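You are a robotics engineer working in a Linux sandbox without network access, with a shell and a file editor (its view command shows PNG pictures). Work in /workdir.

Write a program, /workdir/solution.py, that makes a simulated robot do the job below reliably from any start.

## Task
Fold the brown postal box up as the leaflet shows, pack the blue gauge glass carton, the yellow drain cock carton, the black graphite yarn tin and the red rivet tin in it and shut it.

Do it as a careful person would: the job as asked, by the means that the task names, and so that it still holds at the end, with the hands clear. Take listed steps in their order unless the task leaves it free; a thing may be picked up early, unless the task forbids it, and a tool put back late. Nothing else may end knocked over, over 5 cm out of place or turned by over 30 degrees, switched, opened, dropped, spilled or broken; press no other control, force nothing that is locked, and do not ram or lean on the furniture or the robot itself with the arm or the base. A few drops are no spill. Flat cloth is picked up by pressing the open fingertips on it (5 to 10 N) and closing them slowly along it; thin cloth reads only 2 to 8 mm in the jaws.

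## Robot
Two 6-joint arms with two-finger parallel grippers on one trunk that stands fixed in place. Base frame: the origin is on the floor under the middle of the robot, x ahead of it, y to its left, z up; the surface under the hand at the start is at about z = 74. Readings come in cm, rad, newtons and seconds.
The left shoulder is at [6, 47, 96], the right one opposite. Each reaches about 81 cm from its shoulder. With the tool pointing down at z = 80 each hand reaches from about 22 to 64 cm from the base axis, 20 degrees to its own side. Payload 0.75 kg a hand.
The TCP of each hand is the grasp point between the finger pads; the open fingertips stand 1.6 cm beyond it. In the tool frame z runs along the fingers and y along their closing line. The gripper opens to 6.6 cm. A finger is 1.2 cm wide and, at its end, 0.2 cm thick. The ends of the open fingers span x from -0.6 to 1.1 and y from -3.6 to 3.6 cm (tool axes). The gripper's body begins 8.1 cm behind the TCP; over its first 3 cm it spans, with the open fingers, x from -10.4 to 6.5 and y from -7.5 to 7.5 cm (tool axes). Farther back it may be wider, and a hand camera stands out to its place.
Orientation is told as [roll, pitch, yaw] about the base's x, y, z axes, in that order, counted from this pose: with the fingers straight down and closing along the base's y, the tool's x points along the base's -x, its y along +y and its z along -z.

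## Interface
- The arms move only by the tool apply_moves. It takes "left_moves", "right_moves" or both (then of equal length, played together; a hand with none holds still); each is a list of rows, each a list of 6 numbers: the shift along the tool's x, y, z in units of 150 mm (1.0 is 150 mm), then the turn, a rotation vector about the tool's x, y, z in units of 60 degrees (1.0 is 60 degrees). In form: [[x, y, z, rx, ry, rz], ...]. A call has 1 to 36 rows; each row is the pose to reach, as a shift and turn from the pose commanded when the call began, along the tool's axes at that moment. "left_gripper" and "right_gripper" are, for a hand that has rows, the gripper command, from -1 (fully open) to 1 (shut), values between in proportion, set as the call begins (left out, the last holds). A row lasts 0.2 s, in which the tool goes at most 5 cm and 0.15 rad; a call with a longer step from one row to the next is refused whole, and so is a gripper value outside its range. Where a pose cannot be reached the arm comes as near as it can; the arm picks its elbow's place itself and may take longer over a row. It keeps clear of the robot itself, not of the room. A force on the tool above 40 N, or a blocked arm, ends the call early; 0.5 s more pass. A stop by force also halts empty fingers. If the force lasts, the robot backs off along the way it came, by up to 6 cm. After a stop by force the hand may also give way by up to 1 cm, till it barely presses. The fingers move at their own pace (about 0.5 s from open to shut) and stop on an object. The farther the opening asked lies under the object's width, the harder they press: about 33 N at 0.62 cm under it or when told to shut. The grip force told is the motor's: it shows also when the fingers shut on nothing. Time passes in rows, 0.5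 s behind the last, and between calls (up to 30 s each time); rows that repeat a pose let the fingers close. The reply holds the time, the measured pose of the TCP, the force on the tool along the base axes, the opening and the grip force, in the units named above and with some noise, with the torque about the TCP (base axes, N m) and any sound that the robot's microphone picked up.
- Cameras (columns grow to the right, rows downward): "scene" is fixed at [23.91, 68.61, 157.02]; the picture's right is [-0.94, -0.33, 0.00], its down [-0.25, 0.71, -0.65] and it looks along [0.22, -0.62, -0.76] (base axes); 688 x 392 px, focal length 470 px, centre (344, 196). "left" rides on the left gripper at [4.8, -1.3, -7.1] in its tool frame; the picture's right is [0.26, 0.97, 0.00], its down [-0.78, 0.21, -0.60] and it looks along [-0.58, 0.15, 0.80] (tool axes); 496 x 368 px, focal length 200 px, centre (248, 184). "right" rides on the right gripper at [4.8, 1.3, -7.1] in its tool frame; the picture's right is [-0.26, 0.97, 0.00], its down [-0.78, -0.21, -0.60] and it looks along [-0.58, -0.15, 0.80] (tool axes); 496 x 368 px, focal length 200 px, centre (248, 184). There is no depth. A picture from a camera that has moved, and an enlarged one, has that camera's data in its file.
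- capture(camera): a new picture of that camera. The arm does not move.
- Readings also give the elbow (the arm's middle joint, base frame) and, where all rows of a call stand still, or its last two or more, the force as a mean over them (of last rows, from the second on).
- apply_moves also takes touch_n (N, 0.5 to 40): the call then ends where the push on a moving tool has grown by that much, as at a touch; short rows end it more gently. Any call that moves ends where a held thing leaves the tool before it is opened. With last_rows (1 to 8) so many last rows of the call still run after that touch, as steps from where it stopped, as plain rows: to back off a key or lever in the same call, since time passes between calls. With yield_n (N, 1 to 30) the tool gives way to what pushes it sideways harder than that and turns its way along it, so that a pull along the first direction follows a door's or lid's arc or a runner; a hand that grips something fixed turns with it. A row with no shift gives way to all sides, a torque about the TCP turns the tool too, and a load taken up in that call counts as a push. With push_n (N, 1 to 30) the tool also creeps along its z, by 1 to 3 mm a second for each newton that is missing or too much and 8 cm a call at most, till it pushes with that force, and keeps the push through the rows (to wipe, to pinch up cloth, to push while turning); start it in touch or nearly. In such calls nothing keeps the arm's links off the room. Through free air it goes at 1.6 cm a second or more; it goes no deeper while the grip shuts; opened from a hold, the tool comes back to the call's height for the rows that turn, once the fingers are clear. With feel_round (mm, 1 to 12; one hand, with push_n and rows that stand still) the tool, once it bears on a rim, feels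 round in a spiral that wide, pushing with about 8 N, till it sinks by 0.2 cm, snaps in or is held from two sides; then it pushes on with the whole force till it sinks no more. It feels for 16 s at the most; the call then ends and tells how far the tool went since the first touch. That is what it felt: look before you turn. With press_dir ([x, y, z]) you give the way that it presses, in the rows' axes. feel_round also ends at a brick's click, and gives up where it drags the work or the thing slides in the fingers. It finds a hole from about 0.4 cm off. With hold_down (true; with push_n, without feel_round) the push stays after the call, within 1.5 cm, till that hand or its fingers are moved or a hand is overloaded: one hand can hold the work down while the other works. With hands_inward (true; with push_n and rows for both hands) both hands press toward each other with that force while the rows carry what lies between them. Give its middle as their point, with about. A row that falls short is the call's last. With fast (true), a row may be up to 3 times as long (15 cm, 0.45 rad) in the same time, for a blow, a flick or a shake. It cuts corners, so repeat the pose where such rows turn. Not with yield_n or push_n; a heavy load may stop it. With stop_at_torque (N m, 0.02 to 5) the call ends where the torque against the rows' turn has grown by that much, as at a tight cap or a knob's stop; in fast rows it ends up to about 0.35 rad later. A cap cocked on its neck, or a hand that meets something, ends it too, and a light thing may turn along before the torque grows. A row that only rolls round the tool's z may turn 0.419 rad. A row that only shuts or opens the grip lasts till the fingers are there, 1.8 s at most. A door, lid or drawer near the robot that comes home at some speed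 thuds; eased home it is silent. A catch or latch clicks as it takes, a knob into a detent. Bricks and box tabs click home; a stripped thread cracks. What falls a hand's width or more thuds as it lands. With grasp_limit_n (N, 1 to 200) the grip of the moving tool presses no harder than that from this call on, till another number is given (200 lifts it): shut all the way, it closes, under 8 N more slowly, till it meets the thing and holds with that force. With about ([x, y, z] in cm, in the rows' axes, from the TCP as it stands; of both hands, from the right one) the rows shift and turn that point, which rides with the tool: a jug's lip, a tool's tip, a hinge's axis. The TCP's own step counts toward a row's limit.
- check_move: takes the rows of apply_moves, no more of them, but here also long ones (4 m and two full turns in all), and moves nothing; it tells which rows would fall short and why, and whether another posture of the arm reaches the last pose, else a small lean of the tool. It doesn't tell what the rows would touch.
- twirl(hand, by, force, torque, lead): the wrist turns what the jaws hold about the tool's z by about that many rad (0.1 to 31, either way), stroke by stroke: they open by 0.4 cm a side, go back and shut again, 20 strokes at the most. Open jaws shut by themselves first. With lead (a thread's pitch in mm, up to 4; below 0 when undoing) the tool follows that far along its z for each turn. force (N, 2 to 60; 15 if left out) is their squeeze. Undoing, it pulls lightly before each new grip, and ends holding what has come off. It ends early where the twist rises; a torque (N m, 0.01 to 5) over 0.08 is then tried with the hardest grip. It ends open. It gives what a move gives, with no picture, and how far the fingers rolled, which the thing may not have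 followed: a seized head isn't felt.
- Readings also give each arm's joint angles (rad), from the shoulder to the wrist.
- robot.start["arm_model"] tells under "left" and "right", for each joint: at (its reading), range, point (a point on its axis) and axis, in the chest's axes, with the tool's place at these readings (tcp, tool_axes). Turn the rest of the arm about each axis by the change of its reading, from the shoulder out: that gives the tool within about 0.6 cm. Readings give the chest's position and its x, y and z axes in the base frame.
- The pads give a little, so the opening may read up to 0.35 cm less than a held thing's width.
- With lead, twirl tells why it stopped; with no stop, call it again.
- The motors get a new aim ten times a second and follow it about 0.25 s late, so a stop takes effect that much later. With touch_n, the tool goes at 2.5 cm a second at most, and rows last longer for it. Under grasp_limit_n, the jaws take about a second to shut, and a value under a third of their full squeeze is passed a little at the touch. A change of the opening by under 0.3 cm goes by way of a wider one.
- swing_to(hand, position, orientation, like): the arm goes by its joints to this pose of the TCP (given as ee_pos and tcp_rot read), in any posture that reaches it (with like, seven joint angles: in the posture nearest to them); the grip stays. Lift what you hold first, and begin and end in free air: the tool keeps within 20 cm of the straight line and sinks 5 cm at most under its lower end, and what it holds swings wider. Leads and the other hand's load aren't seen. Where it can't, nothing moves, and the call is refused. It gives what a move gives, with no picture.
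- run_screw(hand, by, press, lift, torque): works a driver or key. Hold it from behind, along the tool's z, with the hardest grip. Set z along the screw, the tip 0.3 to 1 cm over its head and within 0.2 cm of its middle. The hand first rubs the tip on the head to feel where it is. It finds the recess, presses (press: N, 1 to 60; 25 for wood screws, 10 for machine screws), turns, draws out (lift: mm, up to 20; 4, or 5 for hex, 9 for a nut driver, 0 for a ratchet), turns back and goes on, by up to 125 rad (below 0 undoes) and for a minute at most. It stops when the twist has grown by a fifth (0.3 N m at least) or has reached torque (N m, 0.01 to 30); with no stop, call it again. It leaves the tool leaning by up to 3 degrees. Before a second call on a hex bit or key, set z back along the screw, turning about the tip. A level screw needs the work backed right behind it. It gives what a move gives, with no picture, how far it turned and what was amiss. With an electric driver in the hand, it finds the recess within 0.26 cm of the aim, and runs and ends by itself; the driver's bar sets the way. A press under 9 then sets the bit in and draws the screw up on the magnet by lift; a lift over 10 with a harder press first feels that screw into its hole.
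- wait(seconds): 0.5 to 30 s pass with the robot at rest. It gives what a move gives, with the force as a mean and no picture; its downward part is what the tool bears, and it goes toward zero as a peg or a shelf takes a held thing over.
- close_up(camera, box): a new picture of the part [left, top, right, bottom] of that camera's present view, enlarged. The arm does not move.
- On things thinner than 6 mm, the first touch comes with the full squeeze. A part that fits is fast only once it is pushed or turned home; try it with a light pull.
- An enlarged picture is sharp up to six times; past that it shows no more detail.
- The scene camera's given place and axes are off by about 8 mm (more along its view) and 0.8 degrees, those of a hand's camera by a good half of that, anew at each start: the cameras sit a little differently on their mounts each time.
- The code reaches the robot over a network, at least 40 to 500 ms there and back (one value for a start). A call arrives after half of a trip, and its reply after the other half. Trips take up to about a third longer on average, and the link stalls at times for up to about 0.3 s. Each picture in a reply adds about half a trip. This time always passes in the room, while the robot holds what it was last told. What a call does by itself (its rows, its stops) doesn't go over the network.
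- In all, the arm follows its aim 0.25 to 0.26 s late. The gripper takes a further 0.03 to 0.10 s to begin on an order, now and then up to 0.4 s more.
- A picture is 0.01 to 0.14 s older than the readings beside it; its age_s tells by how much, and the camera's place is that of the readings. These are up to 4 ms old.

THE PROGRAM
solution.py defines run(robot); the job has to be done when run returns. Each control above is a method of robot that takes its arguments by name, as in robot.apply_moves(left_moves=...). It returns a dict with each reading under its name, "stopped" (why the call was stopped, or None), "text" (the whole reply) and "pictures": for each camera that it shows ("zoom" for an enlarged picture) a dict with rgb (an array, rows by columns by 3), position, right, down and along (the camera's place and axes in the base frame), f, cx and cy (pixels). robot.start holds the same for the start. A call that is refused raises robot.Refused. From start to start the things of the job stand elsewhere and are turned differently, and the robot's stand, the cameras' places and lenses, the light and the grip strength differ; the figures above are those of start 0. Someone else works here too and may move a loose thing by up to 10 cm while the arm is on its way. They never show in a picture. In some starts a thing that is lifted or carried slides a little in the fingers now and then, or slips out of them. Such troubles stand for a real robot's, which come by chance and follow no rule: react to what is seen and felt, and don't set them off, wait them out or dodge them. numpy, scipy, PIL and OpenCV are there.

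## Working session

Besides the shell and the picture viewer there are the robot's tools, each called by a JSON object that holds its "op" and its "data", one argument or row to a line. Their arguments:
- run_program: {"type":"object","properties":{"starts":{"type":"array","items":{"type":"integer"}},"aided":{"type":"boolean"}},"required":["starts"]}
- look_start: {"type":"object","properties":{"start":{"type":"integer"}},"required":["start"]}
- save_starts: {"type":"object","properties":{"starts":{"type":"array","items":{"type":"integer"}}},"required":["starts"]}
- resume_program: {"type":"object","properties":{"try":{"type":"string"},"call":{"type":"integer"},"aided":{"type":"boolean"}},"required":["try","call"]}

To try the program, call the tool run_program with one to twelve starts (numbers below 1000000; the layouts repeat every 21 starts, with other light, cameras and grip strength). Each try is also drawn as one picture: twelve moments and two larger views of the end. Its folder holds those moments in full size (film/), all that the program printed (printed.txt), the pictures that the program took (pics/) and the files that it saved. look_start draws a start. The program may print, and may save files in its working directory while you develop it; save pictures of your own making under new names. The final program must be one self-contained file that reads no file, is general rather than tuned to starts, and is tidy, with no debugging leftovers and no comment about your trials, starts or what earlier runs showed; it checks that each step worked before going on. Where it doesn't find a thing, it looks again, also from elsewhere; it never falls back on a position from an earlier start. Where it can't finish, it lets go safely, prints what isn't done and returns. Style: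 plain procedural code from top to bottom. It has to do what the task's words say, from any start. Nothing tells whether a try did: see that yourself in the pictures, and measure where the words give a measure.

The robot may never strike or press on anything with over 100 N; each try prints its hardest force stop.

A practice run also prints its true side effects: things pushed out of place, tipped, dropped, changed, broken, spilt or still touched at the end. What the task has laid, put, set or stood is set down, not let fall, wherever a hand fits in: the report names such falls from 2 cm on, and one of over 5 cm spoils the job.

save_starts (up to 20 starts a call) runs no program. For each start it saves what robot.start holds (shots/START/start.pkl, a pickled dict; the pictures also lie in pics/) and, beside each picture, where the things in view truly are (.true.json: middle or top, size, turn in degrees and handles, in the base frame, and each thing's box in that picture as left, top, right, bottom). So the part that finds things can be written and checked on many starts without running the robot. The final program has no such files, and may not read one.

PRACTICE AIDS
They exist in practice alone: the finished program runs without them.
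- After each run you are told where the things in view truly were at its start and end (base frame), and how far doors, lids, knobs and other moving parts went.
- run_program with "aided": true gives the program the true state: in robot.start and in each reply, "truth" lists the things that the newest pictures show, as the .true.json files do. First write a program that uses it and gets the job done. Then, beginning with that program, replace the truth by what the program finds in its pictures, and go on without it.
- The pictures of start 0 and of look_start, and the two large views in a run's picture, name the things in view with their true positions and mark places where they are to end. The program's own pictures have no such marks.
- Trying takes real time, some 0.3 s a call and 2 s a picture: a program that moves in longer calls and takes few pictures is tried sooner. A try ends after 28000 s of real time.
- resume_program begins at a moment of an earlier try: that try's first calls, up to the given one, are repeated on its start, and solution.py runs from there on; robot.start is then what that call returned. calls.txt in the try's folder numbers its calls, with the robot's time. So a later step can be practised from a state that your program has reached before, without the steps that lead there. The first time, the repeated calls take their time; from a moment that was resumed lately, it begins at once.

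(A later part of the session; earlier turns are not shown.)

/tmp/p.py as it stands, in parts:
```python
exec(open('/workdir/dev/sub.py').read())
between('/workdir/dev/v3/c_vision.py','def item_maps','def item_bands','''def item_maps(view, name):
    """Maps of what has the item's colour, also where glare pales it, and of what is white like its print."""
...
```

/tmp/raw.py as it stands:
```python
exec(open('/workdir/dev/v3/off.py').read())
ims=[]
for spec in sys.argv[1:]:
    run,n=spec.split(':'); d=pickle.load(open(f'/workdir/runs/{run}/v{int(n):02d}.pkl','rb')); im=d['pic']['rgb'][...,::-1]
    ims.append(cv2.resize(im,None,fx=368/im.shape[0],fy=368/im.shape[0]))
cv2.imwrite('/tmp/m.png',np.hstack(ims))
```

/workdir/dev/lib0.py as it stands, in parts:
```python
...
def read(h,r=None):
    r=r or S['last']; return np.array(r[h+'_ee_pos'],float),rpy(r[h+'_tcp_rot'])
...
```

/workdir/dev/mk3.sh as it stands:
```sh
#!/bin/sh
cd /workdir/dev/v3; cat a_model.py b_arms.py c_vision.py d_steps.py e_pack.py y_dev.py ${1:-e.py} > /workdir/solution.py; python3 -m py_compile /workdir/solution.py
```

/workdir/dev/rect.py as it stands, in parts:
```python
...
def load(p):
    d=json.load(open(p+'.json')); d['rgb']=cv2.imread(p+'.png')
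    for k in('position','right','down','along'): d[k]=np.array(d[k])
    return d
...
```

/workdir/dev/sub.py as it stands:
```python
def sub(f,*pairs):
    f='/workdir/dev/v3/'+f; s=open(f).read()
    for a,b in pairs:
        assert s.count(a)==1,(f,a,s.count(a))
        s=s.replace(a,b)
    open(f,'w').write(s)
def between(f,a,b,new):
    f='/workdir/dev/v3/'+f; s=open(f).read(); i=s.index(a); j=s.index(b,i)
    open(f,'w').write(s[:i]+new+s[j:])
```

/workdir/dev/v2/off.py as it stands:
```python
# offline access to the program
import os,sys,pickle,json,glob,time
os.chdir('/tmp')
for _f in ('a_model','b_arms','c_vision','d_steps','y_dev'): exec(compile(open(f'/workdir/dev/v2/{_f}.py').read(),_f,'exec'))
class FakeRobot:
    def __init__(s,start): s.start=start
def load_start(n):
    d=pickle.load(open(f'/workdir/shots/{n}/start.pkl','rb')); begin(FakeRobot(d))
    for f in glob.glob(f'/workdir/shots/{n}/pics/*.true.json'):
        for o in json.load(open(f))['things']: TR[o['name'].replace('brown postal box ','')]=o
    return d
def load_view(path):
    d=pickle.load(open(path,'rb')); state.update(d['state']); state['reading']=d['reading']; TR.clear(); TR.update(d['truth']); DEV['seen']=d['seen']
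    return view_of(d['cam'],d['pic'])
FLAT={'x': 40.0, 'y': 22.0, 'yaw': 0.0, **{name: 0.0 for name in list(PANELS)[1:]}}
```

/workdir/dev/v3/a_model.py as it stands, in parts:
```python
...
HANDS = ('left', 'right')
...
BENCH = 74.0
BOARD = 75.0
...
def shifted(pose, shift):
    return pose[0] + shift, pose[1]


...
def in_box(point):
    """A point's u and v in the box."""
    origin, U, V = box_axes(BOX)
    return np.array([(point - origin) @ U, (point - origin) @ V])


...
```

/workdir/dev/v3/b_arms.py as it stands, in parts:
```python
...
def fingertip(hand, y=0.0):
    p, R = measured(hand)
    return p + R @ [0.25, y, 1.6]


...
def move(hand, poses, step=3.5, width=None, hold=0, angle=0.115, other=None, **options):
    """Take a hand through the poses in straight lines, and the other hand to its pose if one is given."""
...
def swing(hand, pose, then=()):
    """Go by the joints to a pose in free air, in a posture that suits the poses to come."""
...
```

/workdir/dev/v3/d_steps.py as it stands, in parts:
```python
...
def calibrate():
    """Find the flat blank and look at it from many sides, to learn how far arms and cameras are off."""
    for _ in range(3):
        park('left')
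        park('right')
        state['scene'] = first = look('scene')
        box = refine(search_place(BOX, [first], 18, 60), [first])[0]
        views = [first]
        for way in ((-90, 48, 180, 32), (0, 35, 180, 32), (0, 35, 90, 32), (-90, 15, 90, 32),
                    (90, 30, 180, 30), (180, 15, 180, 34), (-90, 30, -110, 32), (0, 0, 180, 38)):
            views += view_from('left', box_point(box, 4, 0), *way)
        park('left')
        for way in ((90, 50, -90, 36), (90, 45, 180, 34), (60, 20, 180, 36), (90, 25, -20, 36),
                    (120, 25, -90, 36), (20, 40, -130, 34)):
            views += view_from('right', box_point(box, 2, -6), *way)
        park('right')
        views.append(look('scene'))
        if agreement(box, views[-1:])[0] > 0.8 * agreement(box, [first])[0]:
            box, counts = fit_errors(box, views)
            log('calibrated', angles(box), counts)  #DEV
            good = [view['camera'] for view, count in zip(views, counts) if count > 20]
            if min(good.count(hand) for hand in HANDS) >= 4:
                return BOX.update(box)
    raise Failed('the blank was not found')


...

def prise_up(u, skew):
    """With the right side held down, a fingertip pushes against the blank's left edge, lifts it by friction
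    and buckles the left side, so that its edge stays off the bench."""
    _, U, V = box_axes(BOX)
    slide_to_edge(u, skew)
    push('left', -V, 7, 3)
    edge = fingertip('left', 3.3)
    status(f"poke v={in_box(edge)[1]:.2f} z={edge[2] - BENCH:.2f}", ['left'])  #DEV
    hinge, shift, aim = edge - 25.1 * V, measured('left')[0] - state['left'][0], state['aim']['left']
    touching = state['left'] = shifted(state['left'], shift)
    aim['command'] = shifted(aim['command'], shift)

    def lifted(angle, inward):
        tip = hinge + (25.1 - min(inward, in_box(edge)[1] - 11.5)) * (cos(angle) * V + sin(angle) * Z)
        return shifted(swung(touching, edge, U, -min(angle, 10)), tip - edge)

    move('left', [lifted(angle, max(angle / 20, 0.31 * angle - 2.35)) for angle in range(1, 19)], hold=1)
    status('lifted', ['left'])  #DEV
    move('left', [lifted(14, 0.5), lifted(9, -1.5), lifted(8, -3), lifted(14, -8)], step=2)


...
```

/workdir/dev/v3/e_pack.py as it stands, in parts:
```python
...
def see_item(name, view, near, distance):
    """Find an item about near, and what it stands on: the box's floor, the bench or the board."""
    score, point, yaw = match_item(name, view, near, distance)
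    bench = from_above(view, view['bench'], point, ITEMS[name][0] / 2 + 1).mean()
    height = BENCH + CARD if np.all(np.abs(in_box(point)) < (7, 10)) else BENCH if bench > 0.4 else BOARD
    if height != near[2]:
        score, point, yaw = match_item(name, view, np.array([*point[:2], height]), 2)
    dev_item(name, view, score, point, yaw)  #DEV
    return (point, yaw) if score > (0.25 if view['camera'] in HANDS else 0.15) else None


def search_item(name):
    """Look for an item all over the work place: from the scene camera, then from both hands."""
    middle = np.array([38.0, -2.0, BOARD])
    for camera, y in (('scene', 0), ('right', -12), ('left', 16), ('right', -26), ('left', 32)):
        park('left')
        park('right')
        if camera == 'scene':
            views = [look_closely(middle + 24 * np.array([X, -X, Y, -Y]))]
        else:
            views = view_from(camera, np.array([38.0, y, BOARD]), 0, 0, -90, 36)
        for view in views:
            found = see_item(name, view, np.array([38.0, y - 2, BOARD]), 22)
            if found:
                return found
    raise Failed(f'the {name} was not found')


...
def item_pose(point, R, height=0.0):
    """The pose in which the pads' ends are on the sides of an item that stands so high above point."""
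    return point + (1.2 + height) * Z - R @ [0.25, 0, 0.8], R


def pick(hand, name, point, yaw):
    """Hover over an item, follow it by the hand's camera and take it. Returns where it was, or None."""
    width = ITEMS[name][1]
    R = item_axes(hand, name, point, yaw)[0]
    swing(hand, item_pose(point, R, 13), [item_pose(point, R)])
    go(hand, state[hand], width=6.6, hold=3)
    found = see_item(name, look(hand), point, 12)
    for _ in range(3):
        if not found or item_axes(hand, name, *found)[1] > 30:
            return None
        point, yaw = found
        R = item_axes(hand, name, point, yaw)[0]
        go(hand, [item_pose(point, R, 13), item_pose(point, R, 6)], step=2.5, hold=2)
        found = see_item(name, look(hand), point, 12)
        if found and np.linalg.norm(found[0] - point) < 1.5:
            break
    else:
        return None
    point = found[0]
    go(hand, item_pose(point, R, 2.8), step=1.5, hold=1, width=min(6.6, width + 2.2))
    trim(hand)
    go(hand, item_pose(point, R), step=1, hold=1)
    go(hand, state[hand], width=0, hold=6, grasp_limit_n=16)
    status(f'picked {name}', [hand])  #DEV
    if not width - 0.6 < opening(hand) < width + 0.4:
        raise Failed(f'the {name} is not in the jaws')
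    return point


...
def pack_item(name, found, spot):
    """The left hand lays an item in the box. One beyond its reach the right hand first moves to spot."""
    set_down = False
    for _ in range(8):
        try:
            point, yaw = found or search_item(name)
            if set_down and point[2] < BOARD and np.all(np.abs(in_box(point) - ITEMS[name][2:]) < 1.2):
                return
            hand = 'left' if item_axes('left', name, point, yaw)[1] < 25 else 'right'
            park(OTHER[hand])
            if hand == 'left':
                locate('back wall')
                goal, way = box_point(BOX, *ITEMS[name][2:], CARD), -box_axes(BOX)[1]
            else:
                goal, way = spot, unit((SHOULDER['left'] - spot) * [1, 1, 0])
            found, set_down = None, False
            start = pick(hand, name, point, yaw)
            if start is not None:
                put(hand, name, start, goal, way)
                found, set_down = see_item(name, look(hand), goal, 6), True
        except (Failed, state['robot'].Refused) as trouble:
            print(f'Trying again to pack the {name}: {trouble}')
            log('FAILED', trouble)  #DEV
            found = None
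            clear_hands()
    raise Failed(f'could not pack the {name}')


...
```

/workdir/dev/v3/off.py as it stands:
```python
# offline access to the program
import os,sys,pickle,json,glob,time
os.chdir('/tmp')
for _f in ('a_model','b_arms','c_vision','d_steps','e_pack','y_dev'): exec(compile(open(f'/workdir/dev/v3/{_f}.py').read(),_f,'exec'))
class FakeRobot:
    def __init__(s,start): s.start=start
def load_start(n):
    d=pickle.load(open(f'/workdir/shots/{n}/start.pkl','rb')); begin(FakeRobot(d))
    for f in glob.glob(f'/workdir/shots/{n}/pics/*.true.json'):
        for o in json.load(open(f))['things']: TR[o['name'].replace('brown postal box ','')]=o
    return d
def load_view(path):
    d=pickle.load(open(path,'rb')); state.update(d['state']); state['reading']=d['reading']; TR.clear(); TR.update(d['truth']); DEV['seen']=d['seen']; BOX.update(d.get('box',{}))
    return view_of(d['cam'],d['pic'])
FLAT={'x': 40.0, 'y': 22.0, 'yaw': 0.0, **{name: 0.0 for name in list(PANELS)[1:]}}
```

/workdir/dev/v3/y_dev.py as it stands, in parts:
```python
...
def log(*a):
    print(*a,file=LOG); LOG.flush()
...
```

View /tmp/m.png

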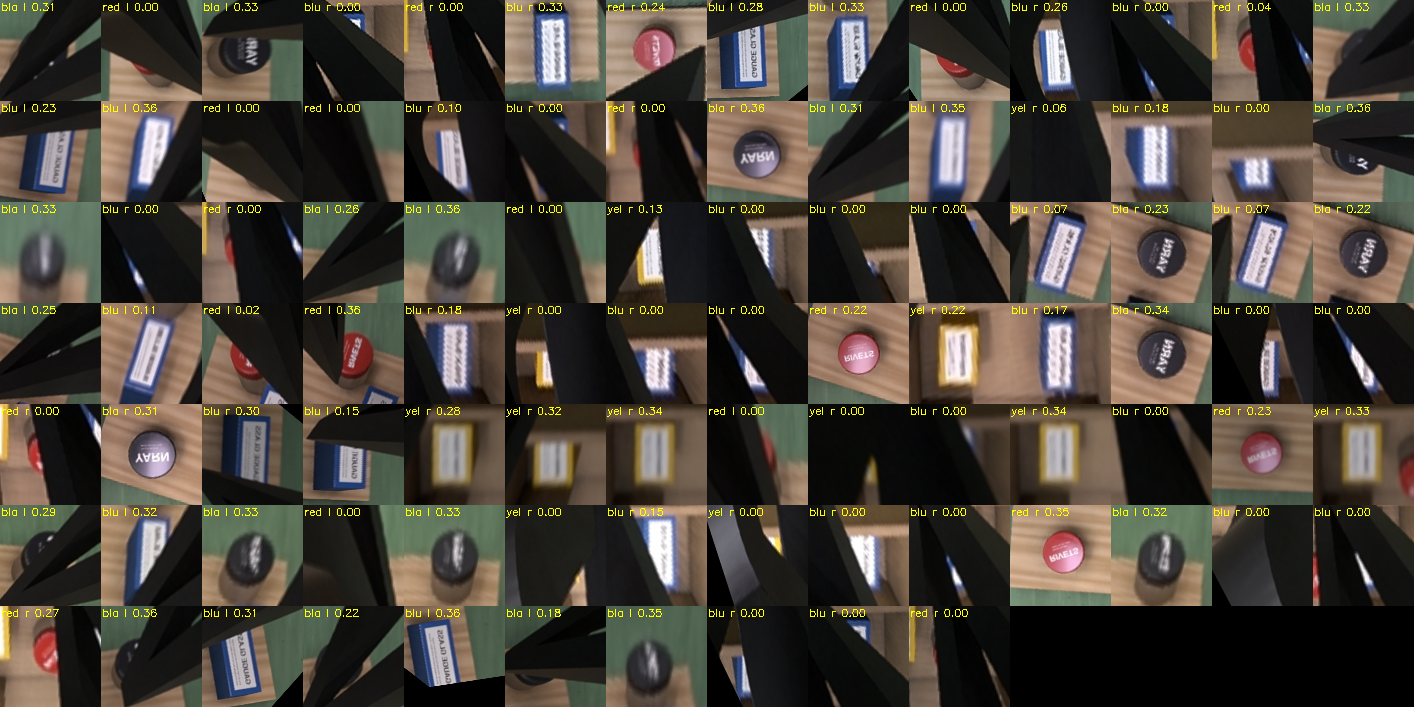

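```bash
cd /workdir; sed -i "s#'/workdir/dev/v3/c_vision.py'#'c_vision.py'#" /tmp/p.py; python3 /tmp/p.py && python3 dev/v3/evi.py | sed 's/np.float64//g'
```

```text
yellow 69 true pct [0.   0.   0.1  0.44 0.57] n in 86 found>.3 67 err [0.6  1.19 1.65]
   false [(0.42, '093_start33', 84, 'right', (1.6)), (0.41, '093_start33', 76, 'right', (1.6)), (0.4, '093_start21', 67, 'right', (1.6)), (0.27, '093_start27', 70, 'right', (1.8)), (0.27, '091_start11', 91, 'left', (2.1))]
blue 132 true pct [0.   0.   0.   0.28 0.58] n in 148 found>.3 104 err [0.41 0.89 2.02]
   false [(0.32, '093_start22', 67, 'left', (2.0)), (0.29, '093_start21', 65, 'left', (2.5)), (0.25, '093_start9', 70, 'left', (2.3)), (0.24, '093_start9', 65, 'left', (2.3)), (0.24, '093_start27', 68, 'left', (2.2))]
red 100 true pct [0.   0.   0.   0.67 0.85] n in 107 found>.3 85 err [0.4  0.84 1.14]
   false [(0.18, '090_start2', 82, 'left', (6.7)), (0.12, '091_start10', 85, 'left', (7.1)), (0.1, '093_start27', 93, 'left', (7.7)), (0.09, '091_start11', 70, 'right', (11.2)), (0.08, '093_start27', 71, 'right', (10.6))]
black 131 true pct [0.14 0.35 0.46 0.6  0.75] n in 154 found>.3 142 err [0.41 1.   1.53]
   false [(0.68, '093_start9', 68, 'left', (1.5)), (0.33, '093_start33', 67, 'right', (12.8)), (0.18, '093_start27', 69, 'right', (10.9)), (0.16, '093_start27', 63, 'right', (10.8)), (0.13, '093_start9', 69, 'left', (7.8))]
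```

```bash
cd /workdir; cat > /tmp/q.py <<'E'
import pickle,re,glob,numpy as np
R=pickle.load(open('/tmp/evi.pkl','rb'))
T={}
for r in R:
    d=glob.glob('/workdir/runs/*'+r[0].split('/')[-1])[-1]
    m=re.search(rf'item#{r[1]} {r[2]} (\w+) (\S+) .*err=\[([^\]]*)\]',open(d+'/log.txt').read())
    if m and r[4]!='absent': T.setdefault((r[2],r[3]=='scene'),[]).append((float(m[2]),np.linalg.norm(np.array(m[3].split(),float)[:2]),r[5],r[6]))
for k,a in sorted(T.items()):
    a=np.array(a); print(k,len(a),'old',np.percentile(a[:,0],[0,10,50]).round(2),np.percentile(a[:,1],[50,90]).round(2),'new',np.percentile(a[:,2],[0,10,50]).round(2),np.percentile(a[:,3],[50,90]).round(2))
E
python3 /tmp/q.py; python3 /tmp/raw.py 093_start33:67
```

```text
('black', False) 58 old [0.14 0.21 0.64] [0.34 0.62] new [0.2  0.28 0.84] [0.38 0.57]
('black', True) 16 old [0.29 0.3  0.46] [0.6  3.61] new [0.11 0.12 0.47] [0.56 9.94]
('blue', False) 44 old [0.07 0.43 0.65] [0.45 0.87] new [0.23 0.56 0.75] [0.45 0.84]
('blue', True) 10 old [0.   0.34 0.62] [0.56 1.25] new [0.   0.47 0.6 ] [0.44 0.68]
('red', False) 43 old [0.22 0.38 0.81] [0.4  0.78] new [0.33 0.86 0.9 ] [0.4  0.77]
('red', True) 12 old [0.   0.03 0.64] [0.44 9.8 ] new [0.   0.42 0.75] [0.36 0.59]
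('yellow', False) 31 old [0.42 0.56 0.73] [0.4  0.81] new [0.44 0.56 0.73] [0.4  0.81]
('yellow', True) 9 old [0.   0.17 0.64] [0.64 3.68] new [0.17 0.2  0.64] [0.64 3.79]
```

View /tmp/m.png

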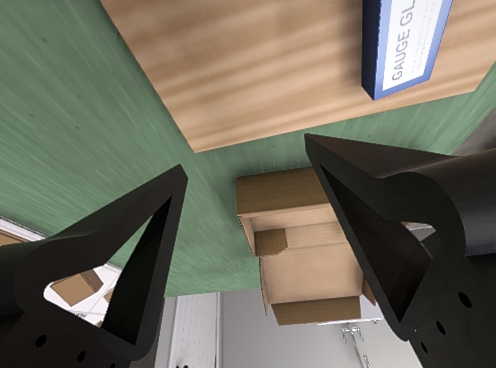

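```bash
cd /workdir; cat > /tmp/p.py <<'E'
exec(open('/workdir/dev/sub.py').read())
sub('e_pack.py',
("    return (point, yaw) if score > (0.25 if view['camera'] in HANDS else 0.15) else None","    return (point, yaw) if score > 0.3 else None"),
('''def search_item(name):
    """Look for an item all over the work place: from the scene camera, then from both hands."""
    middle = np.array([38.0, -2.0, BOARD])
    for camera, y in (('scene', 0), ('right', -12), ('left', 16), ('right', -26), ('left', 32)):
''','''def search_item(name, first=0):
    """Look for an item all over the work place, from the scene camera and from both hands."""
    middle = np.array([38.0, -2.0, BOARD])
    lookouts = ('scene', 0), ('right', -12), ('left', 16), ('right', -26), ('left', 32)
    for camera, y in lookouts[first:] + lookouts[:first]:
'''),
('''def pick(hand''','''def hover_pose(point, R, distance):
    """The pose from which the hand's camera has an item in full view."""
    return shifted(item_pose(point, R), R @ [0.22 * distance, 0, -distance])


def pick(hand'''),
("swing(hand, item_pose(point, R, 13), [item_pose(point, R)])","swing(hand, hover_pose(point, R, 15), [item_pose(point, R)])"),
("[item_pose(point, R, 13), item_pose(point, R, 6)], step=2.5","[hover_pose(point, R, 13), hover_pose(point, R, 7)], step=2.5"),
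("""    for _ in range(8):
        try:
            point, yaw = found or search_item(name)
""","""    for attempt in range(9):
        try:
            point, yaw = found or search_item(name, attempt // 3)
"""))
between('d_steps.py',"    for _ in range(3):\n        if fingertip('left', 3.3)[2]","def prise_up",'''    move('left', shifted(start, -0.7 * Z), step=0.3, hold=1)
    tip = fingertip('left', 3.3)
    log(f"  touch {tip[2] - BENCH:.2f}")  #DEV
    move('left', shifted(start, (min(tip[2] - BENCH, 0.35) - 0.6) * Z - (in_box(tip)[1] - 14.4) * V), step=0.3)


''')
E
python3 /tmp/p.py; sh dev/mk3.sh
```

```text
(no output)
```

{"op": "run_program", "data": {
  "starts": [4,22,1,3,5,7],
  "aided": true
}}

```text
start 4: the program ran to its end; ended at 399 s after 248 calls; force stops 0; side effects: none; picture: runs/094_start4/film.png
truly, at the start (base frame, cm): brown postal box middle [35.3, 18.3, 74.1], turned -125.0 degrees; blue gauge glass carton middle [42.8, -12.4, 76.0], turned -88.0 degrees; brown postal box inside top [35.5, 18.2, 74.3], turned -125.0 degrees; yellow drain cock carton middle [31.1, -12.4, 76.0], turned -88.0 degrees; black graphite yarn tin middle [43.1, -21.6, 75.9], turned -88.0 degrees; red rivet tin middle [31.4, -21.6, 75.9], turned -88.0 degrees; brown postal box right side middle [28.2, 8.0, 74.1], turned to 0.0 degrees (shut 90.0, open 0.0); brown postal box back wall middle [43.6, 12.6, 74.1], turned to -0.0 degrees (shut 90.0, open 0.0); brown postal box front wall middle [27.0, 24.0, 74.1], turned to -0.0 degrees (shut 90.0, open 0.0); brown postal box right back ear middle [36.4, 2.3, 74.1], turned to 0.0 degrees (shut 90.0, open 0.0); brown postal box right front ear middle [19.8, 13.8, 74.1], turned to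 -0.0 degrees (shut 90.0, open 0.0); brown postal box wall top middle [24.8, 25.6, 74.1], turned to -0.0 degrees (shut 90.0, open 0.0); order board middle [36.7, -16.4, 74.5], turned -88.0 degrees; brown postal box inner wall middle [22.6, 27.1, 74.1], turned to -0.0 degrees (shut 90.0, open 0.0); brown postal box left side middle [42.5, 28.6, 74.1], turned to 0.0 degrees (shut 90.0, open 0.0); brown postal box lid middle [51.5, 7.1, 74.1], turned to 0.0 degrees (shut 90.0, open 0.0)
truly, at the end (base frame, cm): brown postal box middle [35.1, 18.3, 74.2], turned -123.0 degrees; blue gauge glass carton middle [42.8, -12.4, 76.0], turned -88.0 degrees; brown postal box inside top [35.2, 18.2, 74.3], turned -123.0 degrees; yellow drain cock carton middle [31.1, -12.4, 76.0], turned -88.0 degrees; black graphite yarn tin middle [43.1, -21.6, 75.9], turned -88.0 degrees; red rivet tin middle [31.4, -21.6, 75.9], turned -88.0 degrees; order board middle [36.7, -16.4, 74.5], turned -88.0 degrees; brown postal box inner wall middle [22.1, 26.7, 74.2], turned to -0.0 degrees (shut 90.0, open 0.0); brown postal box wall top middle [24.3, 25.3, 74.2], turned to -0.1 degrees (shut 90.0, open 0.0); brown postal box front wall middle [26.6, 23.8, 74.2], turned to 0.1 degrees (shut 90.0, open 0.0); brown postal box left front ear middle [33.3, 34.4, 74.2], turned to 0.0 degrees (shut 90.0, open 0.0); brown postal box right front ear middle [19.7, 13.3, 74.2], turned to 0.5 degrees (shut 90.0, open 0.0); brown postal box right lid wing middle [45.6, -2.2, 74.2], turned to 1.4 degrees (shut 90.0, open 0.0); brown postal box left side middle [41.9, 28.9, 74.2], turned to 0.6 degrees (shut 90.0, open 0.0); brown postal box right back ear middle [36.7, 2.3, 74.2], turned to 1.2 degrees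 (shut 90.0, open 0.0); brown postal box right side middle [28.3, 7.8, 74.2], turned to -0.1 degrees (shut 90.0, open 0.0)
truly, parts that move: brown postal box right side turns from 90 (shut) to 0 (open) degrees: 0 at the start, -0.1 to 13.1 on the way, -0.1 at the end; brown postal box back wall turns from 90 (shut) to 0 (open) degrees: -0 at the start, -0 to 3.6 on the way, -0 at the end; brown postal box front wall turns from 90 (shut) to 0 (open) degrees: -0 at the start, -0 to 1 on the way, 0.1 at the end; brown postal box right back ear turns from 90 (shut) to 0 (open) degrees: 0 at the start, 0 to 1.2 on the way, 1.2 at the end; brown postal box right front ear turns from 90 (shut) to 0 (open) degrees: -0 at the start, -0 to 0.5 on the way, 0.5 at the end; brown postal box wall top turns from 90 (shut) to 0 (open) degrees: -0 at the start, -0.1 to -0 on the way, -0.1 at the end; brown postal box inner wall turns from 90 (shut) to 0 (open) degrees: -0 at the start, -0 to -0 on the way, -0 at the end; brown postal box left side turns from 90 (shut) to 0 (open) degrees: 0 at the start, 0 to 11 on the way, 0.6 at the end
Trying again to lift the left side: the left side has not come up
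Trying again to lift the left side: the left side has not come up
Trying again to lift the left side: the left side has not come up
Trying again to lift the left side: the left side has not come up
Stopped: could not lift the left side. Not done: fold the box, pack the four things, shut the box.

start 22: the program ran to its end; ended at 506 s after 248 calls; force stops 12, the hardest at 47 N; side effects: none; picture: runs/094_start22/film.png
truly, at the start (base frame, cm): brown postal box middle [38.4, 24.9, 74.1], turned -64.0 degrees; blue gauge glass carton middle [39.8, -4.6, 76.0], turned -73.0 degrees; brown postal box inside top [38.6, 25.0, 74.3], turned -64.0 degrees; yellow drain cock carton middle [28.5, -7.7, 76.0], turned -73.0 degrees; black graphite yarn tin middle [42.5, -13.4, 75.9], turned -73.0 degrees; red rivet tin middle [31.2, -16.5, 75.9], turned -73.0 degrees; order board middle [35.0, -10.1, 74.5], turned -73.0 degrees; brown postal box front wall middle [29.4, 20.4, 74.1], turned to -0.0 degrees (shut 90.0, open 0.0); brown postal box wall top middle [26.9, 19.2, 74.1], turned to -0.0 degrees (shut 90.0, open 0.0); brown postal box right side middle [44.0, 13.6, 74.1], turned to 0.0 degrees (shut 90.0, open 0.0); brown postal box right front ear middle [34.8, 9.1, 74.1], turned to -0.0 degrees (shut 90.0, open 0.0); brown postal box inner wall middle [24.5, 18.0, 74.1], turned to -0.0 degrees (shut 90.0, open 0.0); brown postal box back wall middle [47.4, 29.4, 74.1], turned to -0.0 degrees (shut 90.0, open 0.0); brown postal box left side middle [32.8, 36.2, 74.1], turned to 0.0 degrees (shut 90.0, open 0.0); brown postal box right back ear middle [53.0, 18.1, 74.1], turned to 0.0 degrees (shut 90.0, open 0.0); brown postal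 box left front ear middle [23.7, 31.6, 74.1], turned to -0.0 degrees (shut 90.0, open 0.0)
truly, at the end (base frame, cm): brown postal box middle [39.6, 27.0, 74.2], turned -63.0 degrees; blue gauge glass carton middle [39.8, -4.6, 76.0], turned -73.0 degrees; brown postal box inside top [39.8, 27.1, 74.3], turned -63.0 degrees; yellow drain cock carton middle [28.5, -7.7, 76.0], turned -73.0 degrees; black graphite yarn tin middle [42.5, -13.4, 75.9], turned -73.0 degrees; red rivet tin middle [31.2, -16.5, 75.9], turned -73.0 degrees; brown postal box left front ear middle [24.8, 33.6, 74.2], turned to 0.0 degrees (shut 90.0, open 0.0); brown postal box wall top middle [28.2, 21.2, 74.2], turned to -0.0 degrees (shut 90.0, open 0.0); brown postal box inner wall middle [25.8, 20.0, 74.2], turned to -0.0 degrees (shut 90.0, open 0.0); brown postal box front wall middle [30.7, 22.5, 74.2], turned to 0.0 degrees (shut 90.0, open 0.0); brown postal box left side middle [34.0, 38.2, 74.1], turned to -0.0 degrees (shut 90.0, open 0.0); order board middle [35.0, -10.1, 74.5], turned -73.0 degrees; brown postal box right front ear middle [36.2, 11.2, 74.2], turned to 0.6 degrees (shut 90.0, open 0.0); brown postal box left back ear middle [42.9, 42.7, 74.2], turned to 0.0 degrees (shut 90.0, open 0.0); brown postal box back wall middle [48.6, 31.6, 74.1], turned to -0.0 degrees (shut 90.0, open 0.0); brown postal box right side middle [45.3, 15.8, 74.1], turned to -0.0 degrees (shut 90.0, open 0.0)
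truly, parts that move: brown postal box front wall turns from 90 (shut) to 0 (open) degrees: -0 at the start, -0 to -0 on the way, 0 at the end; brown postal box wall top turns from 90 (shut) to 0 (open) degrees: -0 at the start, -0 to -0 on the way, -0 at the end; brown postal box right side turns from 90 (shut) to 0 (open) degrees: 0 at the start, -0.1 to 0 on the way, -0 at the end; brown postal box right front ear turns from 90 (shut) to 0 (open) degrees: -0 at the start, -0 to 0.6 on the way, 0.6 at the end; brown postal box inner wall turns from 90 (shut) to 0 (open) degrees: -0 at the start, -0 to -0 on the way, -0 at the end; brown postal box back wall turns from 90 (shut) to 0 (open) degrees: -0 at the start, -0.1 to -0 on the way, -0 at the end; brown postal box left side turns from 90 (shut) to 0 (open) degrees: 0 at the start, 0 to 0 on the way, -0 at the end; brown postal box right back ear turns from 90 (shut) to 0 (open) degrees: 0 at the start, 0 to 0.1 on the way, 0.1 at the end
Trying again to lift the left side: the left side has not come up
Trying again to lift the left side: the left side has not come up
Trying again to lift the left side: the left side has not come up
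Trying again to lift the left side: the left side has not come up
Stopped: could not lift the left side. Not done: fold the box, pack the four things, shut the box.

start 1: the program ran to its end; ended at 428 s after 248 calls; force stops 12, the hardest at 47 N; side effects: none; picture: runs/094_start1/film.png
truly, at the start (base frame, cm): brown postal box middle [38.4, 24.9, 74.1], turned -64.0 degrees; blue gauge glass carton middle [39.8, -4.6, 76.0], turned -73.0 degrees; brown postal box inside top [38.6, 25.0, 74.3], turned -64.0 degrees; yellow drain cock carton middle [28.5, -7.7, 76.0], turned -73.0 degrees; black graphite yarn tin middle [42.5, -13.4, 75.9], turned -73.0 degrees; red rivet tin middle [31.2, -16.5, 75.9], turned -73.0 degrees; order board middle [35.0, -10.1, 74.5], turned -73.0 degrees; brown postal box front wall middle [29.4, 20.4, 74.1], turned to -0.0 degrees (shut 90.0, open 0.0); brown postal box wall top middle [26.9, 19.2, 74.1], turned to -0.0 degrees (shut 90.0, open 0.0); brown postal box inner wall middle [24.5, 18.0, 74.1], turned to -0.0 degrees (shut 90.0, open 0.0); brown postal box right front ear middle [34.8, 9.1, 74.1], turned to -0.0 degrees (shut 90.0, open 0.0); brown postal box right side middle [44.0, 13.6, 74.1], turned to 0.0 degrees (shut 90.0, open 0.0); brown postal box left front ear middle [23.7, 31.6, 74.1], turned to -0.0 degrees (shut 90.0, open 0.0); brown postal box left side middle [32.8, 36.2, 74.1], turned to 0.0 degrees (shut 90.0, open 0.0); brown postal box back wall middle [47.4, 29.4, 74.1], turned to -0.0 degrees (shut 90.0, open 0.0); brown postal box right back ear middle [53.0, 18.1, 74.1], turned to 0.0 degrees (shut 90.0, open 0.0)
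truly, at the end (base frame, cm): brown postal box middle [39.8, 27.1, 74.2], turned -63.0 degrees; blue gauge glass carton middle [39.8, -4.6, 76.0], turned -73.0 degrees; brown postal box inside top [39.9, 27.2, 74.3], turned -63.0 degrees; yellow drain cock carton middle [28.5, -7.7, 76.0], turned -73.0 degrees; black graphite yarn tin middle [42.5, -13.4, 75.9], turned -73.0 degrees; red rivet tin middle [31.2, -16.5, 75.9], turned -73.0 degrees; order board middle [35.0, -10.1, 74.5], turned -73.0 degrees; brown postal box left front ear middle [25.0, 33.7, 74.2], turned to 0.0 degrees (shut 90.0, open 0.0); brown postal box inner wall middle [26.0, 20.1, 74.2], turned to -0.0 degrees (shut 90.0, open 0.0); brown postal box wall top middle [28.4, 21.3, 74.2], turned to -0.0 degrees (shut 90.0, open 0.0); brown postal box front wall middle [30.8, 22.5, 74.2], turned to 0.0 degrees (shut 90.0, open 0.0); brown postal box left side middle [34.1, 38.3, 74.2], turned to -0.0 degrees (shut 90.0, open 0.0); red club t-shirt middle [49.9, -58.9, 74.2], its own corners (two of the hem, then the upper outer ends) [[26.3, -80.2, 74.2], [21.9, -44.0, 74.3], [59.2, -30.1, 74.3], [65.8, -84.6, 74.3]], the middle of its top edge [72.1, -56.2, 74.2], 100% lying open; brown postal box right front ear middle [36.3, 11.3, 74.2], turned to 0.5 degrees (shut 90.0, open 0.0); brown postal box left back ear middle [43.0, 42.8, 74.2], turned to 0.0 degrees (shut 90.0, open 0.0); brown postal box back wall middle [48.8, 31.7, 74.2], turned to -0.0 degrees (shut 90.0, open 0.0)
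truly, parts that move: brown postal box front wall turns from 90 (shut) to 0 (open) degrees: -0 at the start, -0 to -0 on the way, 0 at the end; brown postal box wall top turns from 90 (shut) to 0 (open) degrees: -0 at the start, -0 to -0 on the way, -0 at the end; brown postal box inner wall turns from 90 (shut) to 0 (open) degrees: -0 at the start, -0 to -0 on the way, -0 at the end; brown postal box right front ear turns from 90 (shut) to 0 (open) degrees: -0 at the start, -0 to 0.6 on the way, 0.5 at the end; brown postal box right side turns from 90 (shut) to 0 (open) degrees: 0 at the start, -0.1 to 0 on the way, -0 at the end; brown postal box left front ear turns from 90 (shut) to 0 (open) degrees: -0 at the start, -0 to -0 on the way, 0 at the end; brown postal box left side turns from 90 (shut) to 0 (open) degrees: 0 at the start, 0 to 0 on the way, -0 at the end; brown postal box back wall turns from 90 (shut) to 0 (open) degrees: -0 at the start, -0.1 to -0 on the way, -0 at the end
Trying again to lift the left side: the left side has not come up
Trying again to lift the left side: the left side has not come up
Trying again to lift the left side: the left side has not come up
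Trying again to lift the left side: the left side has not come up
Stopped: could not lift the left side. Not done: fold the box, pack the four things, shut the box.

start 3: the program ran to its end; ended at 956 s after 426 calls; force stops 0; side effects: none; picture: runs/094_start3/film.png
truly, at the start (base frame, cm): brown postal box middle [35.9, 21.8, 74.1], turned -99.0 degrees; blue gauge glass carton middle [41.6, -2.4, 76.0], turned -89.0 degrees; brown postal box inside top [36.1, 21.7, 74.3], turned -99.0 degrees; yellow drain cock carton middle [29.9, -2.2, 76.0], turned -89.0 degrees; black graphite yarn tin middle [41.7, -11.6, 75.9], turned -89.0 degrees; red rivet tin middle [30.0, -11.4, 75.9], turned -89.0 degrees; order board middle [35.5, -6.3, 74.5], turned -89.0 degrees; brown postal box back wall middle [45.9, 20.2, 74.1], turned to -0.0 degrees (shut 90.0, open 0.0); brown postal box left side middle [37.8, 34.2, 74.1], turned to 0.0 degrees (shut 90.0, open 0.0); brown postal box left back ear middle [47.7, 32.6, 74.1], turned to 0.0 degrees (shut 90.0, open 0.0); brown postal box front wall middle [25.9, 23.3, 74.1], turned to -0.0 degrees (shut 90.0, open 0.0); brown postal box right side middle [34.0, 9.3, 74.1], turned to 0.0 degrees (shut 90.0, open 0.0); brown postal box right back ear middle [43.9, 7.8, 74.1], turned to 0.0 degrees (shut 90.0, open 0.0); brown postal box wall top middle [23.2, 23.7, 74.1], turned to -0.0 degrees (shut 90.0, open 0.0); brown postal box lid middle [55.3, 18.8, 74.1], turned to -0.0 degrees (shut 90.0, open 0.0); brown postal box left front ear middle [27.7, 35.7, 74.1], turned to -0.0 degrees (shut 90.0, open 0.0)
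truly, at the end (base frame, cm): brown postal box middle [38.7, 15.1, 74.1], turned -3.0 degrees; brown postal box left back ear middle [31.6, 22.8, 76.6], turned to 89.5 degrees (shut 90.0, open 0.0); order board middle [35.5, -6.3, 74.5], turned -89.0 degrees; brown postal box left lid wing middle [28.9, 16.0, 77.0], turned to 87.7 degrees (shut 90.0, open 0.0); brown postal box left side middle [28.5, 15.6, 76.6], turned to 89.3 degrees (shut 90.0, open 0.0); brown postal box lid middle [38.7, 15.8, 78.9], turned to 93.3 degrees (shut 90.0, open 0.0); brown postal box back wall middle [39.1, 22.8, 76.6], turned to 87.5 degrees (shut 90.0, open 0.0); brown postal box left front ear middle [31.0, 8.1, 76.6], turned to 89.6 degrees (shut 90.0, open 0.0); brown postal box wall top middle [38.2, 7.7, 79.0], turned to 90.0 degrees (shut 90.0, open 0.0); red club t-shirt middle [49.9, -58.9, 74.2], its own corners (two of the hem, then the upper outer ends) [[26.4, -80.1, 74.2], [21.9, -43.9, 74.3], [59.2, -30.1, 74.3], [65.8, -84.6, 74.3]], the middle of its top edge [72.1, -56.1, 74.2], 100% lying open; brown postal box lid flap middle [38.3, 8.5, 76.8], turned to 86.4 degrees (shut 90.0, open 0.0); brown postal box inner wall middle [38.3, 8.1, 76.6], turned to 89.1 degrees (shut 90.0, open 0.0); brown postal box front wall middle [38.2, 7.4, 76.6], turned to 89.4 degrees (shut 90.0, open 0.0); brown postal box right lid wing middle [48.4, 14.9, 77.0], turned to 87.7 degrees (shut 90.0, open 0.0); brown postal box right side middle [48.8, 14.5, 76.6], turned to 89.3 degrees (shut 90.0, open 0.0)
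truly, parts that move: brown postal box back wall turns from 90 (shut) to 0 (open) degrees: -0 at the start, -1.9 to 90.6 on the way, 87.5 at the end; brown postal box left side turns from 90 (shut) to 0 (open) degrees: 0 at the start, 0 to 141 on the way, 89.3 at the end; brown postal box left back ear turns from 90 (shut) to 0 (open) degrees: 0 at the start, -8.5 to 158.5 on the way, 89.5 at the end; brown postal box front wall turns from 90 (shut) to 0 (open) degrees: -0 at the start, -0 to 91.4 on the way, 89.4 at the end; brown postal box right side turns from 90 (shut) to 0 (open) degrees: 0 at the start, -0.1 to 141.2 on the way, 89.3 at the end; brown postal box right back ear turns from 90 (shut) to 0 (open) degrees: 0 at the start, -8.6 to 156.8 on the way, 89.5 at the end; brown postal box wall top turns from 90 (shut) to 0 (open) degrees: -0 at the start, -0 to 97 on the way, 90 at the end; brown postal box lid turns from 90 (shut) to 0 (open) degrees: -0 at the start, -9.5 to 93.3 on the way, 93.3 at the end

start 5: the program ran to its end; ended at 1132 s after 582 calls; force stops 3, the hardest at 40 N; side effects: none; picture: runs/094_start5/film.png
truly, at the start (base frame, cm): brown postal box middle [37.1, 19.1, 74.1], turned -81.0 degrees; blue gauge glass carton middle [42.9, -5.6, 76.0], turned -94.0 degrees; brown postal box inside top [37.2, 19.2, 74.3], turned -81.0 degrees; yellow drain cock carton middle [31.2, -4.4, 76.0], turned -94.0 degrees; black graphite yarn tin middle [42.2, -14.8, 75.9], turned -94.0 degrees; red rivet tin middle [30.6, -13.5, 75.9], turned -94.0 degrees; brown postal box front wall middle [27.1, 17.6, 74.1], turned to -0.0 degrees (shut 90.0, open 0.0); brown postal box wall top middle [24.4, 17.2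, 74.1], turned to -0.0 degrees (shut 90.0, open 0.0); order board middle [36.4, -9.0, 74.5], turned -94.0 degrees; brown postal box right front ear middle [28.8, 5.2, 74.1], turned to -0.0 degrees (shut 90.0, open 0.0); brown postal box right side middle [39.0, 6.7, 74.1], turned to 0.0 degrees (shut 90.0, open 0.0); brown postal box inner wall middle [21.7, 16.8, 74.1], turned to -0.0 degrees (shut 90.0, open 0.0); brown postal box back wall middle [47.0, 20.7, 74.1], turned to -0.0 degrees (shut 90.0, open 0.0); brown postal box left front ear middle [25.1, 30.0, 74.1], turned to -0.0 degrees (shut 90.0, open 0.0); brown postal box left side middle [35.2, 31.6, 74.1], turned to 0.0 degrees (shut 90.0, open 0.0); brown postal box right back ear middle [48.9, 8.2, 74.1], turned to 0.0 degrees (shut 90.0, open 0.0)
truly, at the end (base frame, cm): brown postal box middle [39.0, 15.6, 74.1], turned -2.0 degrees; brown postal box inside top [39.0, 15.8, 74.3], turned -2.0 degrees; order board middle [36.4, -9.0, 74.5], turned -94.0 degrees; brown postal box left back ear middle [31.7, 23.3, 76.6], turned to 89.4 degrees (shut 90.0, open 0.0); brown postal box left lid wing middle [29.2, 16.4, 77.0], turned to 87.7 degrees (shut 90.0, open 0.0); brown postal box left side middle [28.8, 16.0, 76.6], turned to 89.4 degrees (shut 90.0, open 0.0); brown postal box lid middle [39.0, 16.4, 78.8], turned to 93.6 degrees (shut 90.0, open 0.0); brown postal box back wall middle [39.2, 23.4, 76.6], turned to 87.4 degrees (shut 90.0, open 0.0); brown postal box left front ear middle [31.4, 8.6, 76.6], turned to 89.6 degrees (shut 90.0, open 0.0); brown postal box wall top middle [38.7, 8.3, 78.9], turned to 91.3 degrees (shut 90.0, open 0.0); brown postal box lid flap middle [38.7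, 9.1, 76.7], turned to 86.0 degrees (shut 90.0, open 0.0); red club t-shirt middle [49.9, -58.9, 74.2], its own corners (two of the hem, then the upper outer ends) [[26.3, -80.2, 74.2], [21.9, -44.0, 74.3], [59.2, -30.1, 74.3], [65.8, -84.6, 74.3]], the middle of its top edge [72.1, -56.2, 74.2], 100% lying open; brown postal box inner wall middle [38.7, 8.7, 76.6], turned to 87.8 degrees (shut 90.0, open 0.0); brown postal box front wall middle [38.7, 8.0, 76.6], turned to 89.4 degrees (shut 90.0, open 0.0); brown postal box right lid wing middle [48.7, 15.7, 77.0], turned to 87.7 degrees (shut 90.0, open 0.0); brown postal box right side middle [49.1, 15.3, 76.6], turned to 89.4 degrees (shut 90.0, open 0.0)
truly, parts that move: brown postal box front wall turns from 90 (shut) to 0 (open) degrees: -0 at the start, -0 to 91.3 on the way, 89.4 at the end; brown postal box wall top turns from 90 (shut) to 0 (open) degrees: -0 at the start, -0 to 97.9 on the way, 91.3 at the end; brown postal box right front ear turns from 90 (shut) to 0 (open) degrees: -0 at the start, -7.2 to 155.7 on the way, 89.6 at the end; brown postal box right side turns from 90 (shut) to 0 (open) degrees: 0 at the start, -0.1 to 140.3 on the way, 89.4 at the end; brown postal box inner wall turns from 90 (shut) to 0 (open) degrees: -0 at the start, -0 to 109.3 on the way, 87.8 at the end; brown postal box back wall turns from 90 (shut) to 0 (open) degrees: -0 at the start, -1.8 to 90.6 on the way, 87.4 at the end; brown postal box left front ear turns from 90 (shut) to 0 (open) degrees: -0 at the start, -8.6 to 156 on the way, 89.6 at the end; brown postal box left side turns from 90 (shut) to 0 (open) degrees: 0 at the start, 0 to 141.1 on the way, 89.4 at the end
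Trying again to lift the left side: the left side has not come up
Trying again to lift the left side: the left hand was stopped: stopped in row 5 (left hand): the force on the tool passed its limit at 40 N (the readings are from after the stop); the commanded pose is now the measured one
Trying again to lift the left side: the left hand was stopped: stopped in row 4 (left hand): the force on the tool passed its limit at 40 N (the readings are from after the stop); the commanded pose is now the measured one

start 7: the program ran to its end; ended at 1082 s after 564 calls; force stops 5, the hardest at 42 N; side effects: none; picture: runs/094_start7/film.png
truly, at the start (base frame, cm): brown postal box middle [39.8, 24.3, 74.1], turned -72.0 degrees; blue gauge glass carton middle [43.5, -5.2, 76.0], turned -84.0 degrees; brown postal box inside top [40.0, 24.3, 74.3], turned -72.0 degrees; yellow drain cock carton middle [31.8, -6.1, 76.0], turned -84.0 degrees; black graphite yarn tin middle [44.5, -14.4, 75.9], turned -84.0 degrees; red rivet tin middle [32.8, -15.3, 75.9], turned -84.0 degrees; brown postal box front wall middle [30.3, 21.1, 74.1], turned to -0.0 degrees (shut 90.0, open 0.0); order board middle [37.7, -9.7, 74.5], turned -84.0 degrees; brown postal box wall top middle [27.7, 20.3, 74.1], turned to -0.0 degrees (shut 90.0, open 0.0); brown postal box right side middle [43.8, 12.3, 74.1], turned to 0.0 degrees (shut 90.0, open 0.0); brown postal box right front ear middle [34.0, 9.1, 74.1], turned to -0.0 degrees (shut 90.0, open 0.0); brown postal box inner wall middle [25.1, 19.4, 74.1], turned to -0.0 degrees (shut 90.0, open 0.0); brown postal box back wall middle [49.4, 27.4, 74.1], turned to -0.0 degrees (shut 90.0, open 0.0); brown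 postal box left side middle [35.9, 36.2, 74.1], turned to 0.0 degrees (shut 90.0, open 0.0); brown postal box right back ear middle [53.3, 15.5, 74.1], turned to 0.0 degrees (shut 90.0, open 0.0); brown postal box left front ear middle [26.2, 33.0, 74.1], turned to -0.0 degrees (shut 90.0, open 0.0)
truly, at the end (base frame, cm): brown postal box middle [38.6, 14.7, 74.1], turned -4.0 degrees; brown postal box inside top [38.6, 14.8, 74.3], turned -4.0 degrees; order board middle [37.8, -9.7, 74.5], turned -84.0 degrees; brown postal box left back ear middle [31.7, 22.5, 76.6], turned to 89.4 degrees (shut 90.0, open 0.0); brown postal box left lid wing middle [28.9, 15.8, 77.0], turned to 87.7 degrees (shut 90.0, open 0.0); brown postal box left side middle [28.5, 15.4, 76.6], turned to 89.4 degrees (shut 90.0, open 0.0); brown postal box lid middle [38.7, 15.4, 78.8], turned to 93.5 degrees (shut 90.0, open 0.0); brown postal box back wall middle [39.2, 22.4, 76.6], turned to 87.4 degrees (shut 90.0, open 0.0); brown postal box wall top middle [38.1, 7.3, 79.0], turned to 90.5 degrees (shut 90.0, open 0.0); red club t-shirt middle [49.9, -58.9, 74.2], its own corners (two of the hem, then the upper outer ends) [[26.3, -80.2, 74.2], [21.9, -44.0, 74.3], [59.2, -30.1, 74.3], [65.8, -84.6, 74.3]], the middle of its top edge [72.1, -56.2, 74.2], 100% lying open; brown postal box lid flap middle [38.1, 8.2, 76.7], turned to 86.1 degrees (shut 90.0, open 0.0); brown postal box inner wall middle [38.1, 7.7, 76.6], turned to 88.7 degrees (shut 90.0, open 0.0); brown postal box front wall middle [38.1, 7.0, 76.6], turned to 89.4 degrees (shut 90.0, open 0.0); brown postal box right lid wing middle [48.4, 14.4, 77.0], turned to 87.7 degrees (shut 90.0, open 0.0); brown postal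 box right side middle [48.8, 13.9, 76.6], turned to 89.4 degrees (shut 90.0, open 0.0)
truly, parts that move: brown postal box front wall turns from 90 (shut) to 0 (open) degrees: -0 at the start, -0 to 91.3 on the way, 89.4 at the end; brown postal box wall top turns from 90 (shut) to 0 (open) degrees: -0 at the start, -0 to 97 on the way, 90.5 at the end; brown postal box right side turns from 90 (shut) to 0 (open) degrees: 0 at the start, -0.1 to 141.4 on the way, 89.4 at the end; brown postal box right front ear turns from 90 (shut) to 0 (open) degrees: -0 at the start, -9 to 157.7 on the way, 89.6 at the end; brown postal box inner wall turns from 90 (shut) to 0 (open) degrees: -0 at the start, -0 to 109.1 on the way, 88.7 at the end; brown postal box back wall turns from 90 (shut) to 0 (open) degrees: -0 at the start, -2.1 to 90.6 on the way, 87.4 at the end; brown postal box left side turns from 90 (shut) to 0 (open) degrees: 0 at the start, 0 to 141.4 on the way, 89.4 at the end; brown postal box right back ear turns from 90 (shut) to 0 (open) degrees: 0 at the start, -9 to 156.6 on the way, 89.4 at the end
Trying again to lift the left side: the left side has not come up
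Trying again to lift the left side: the left side has not come up
```

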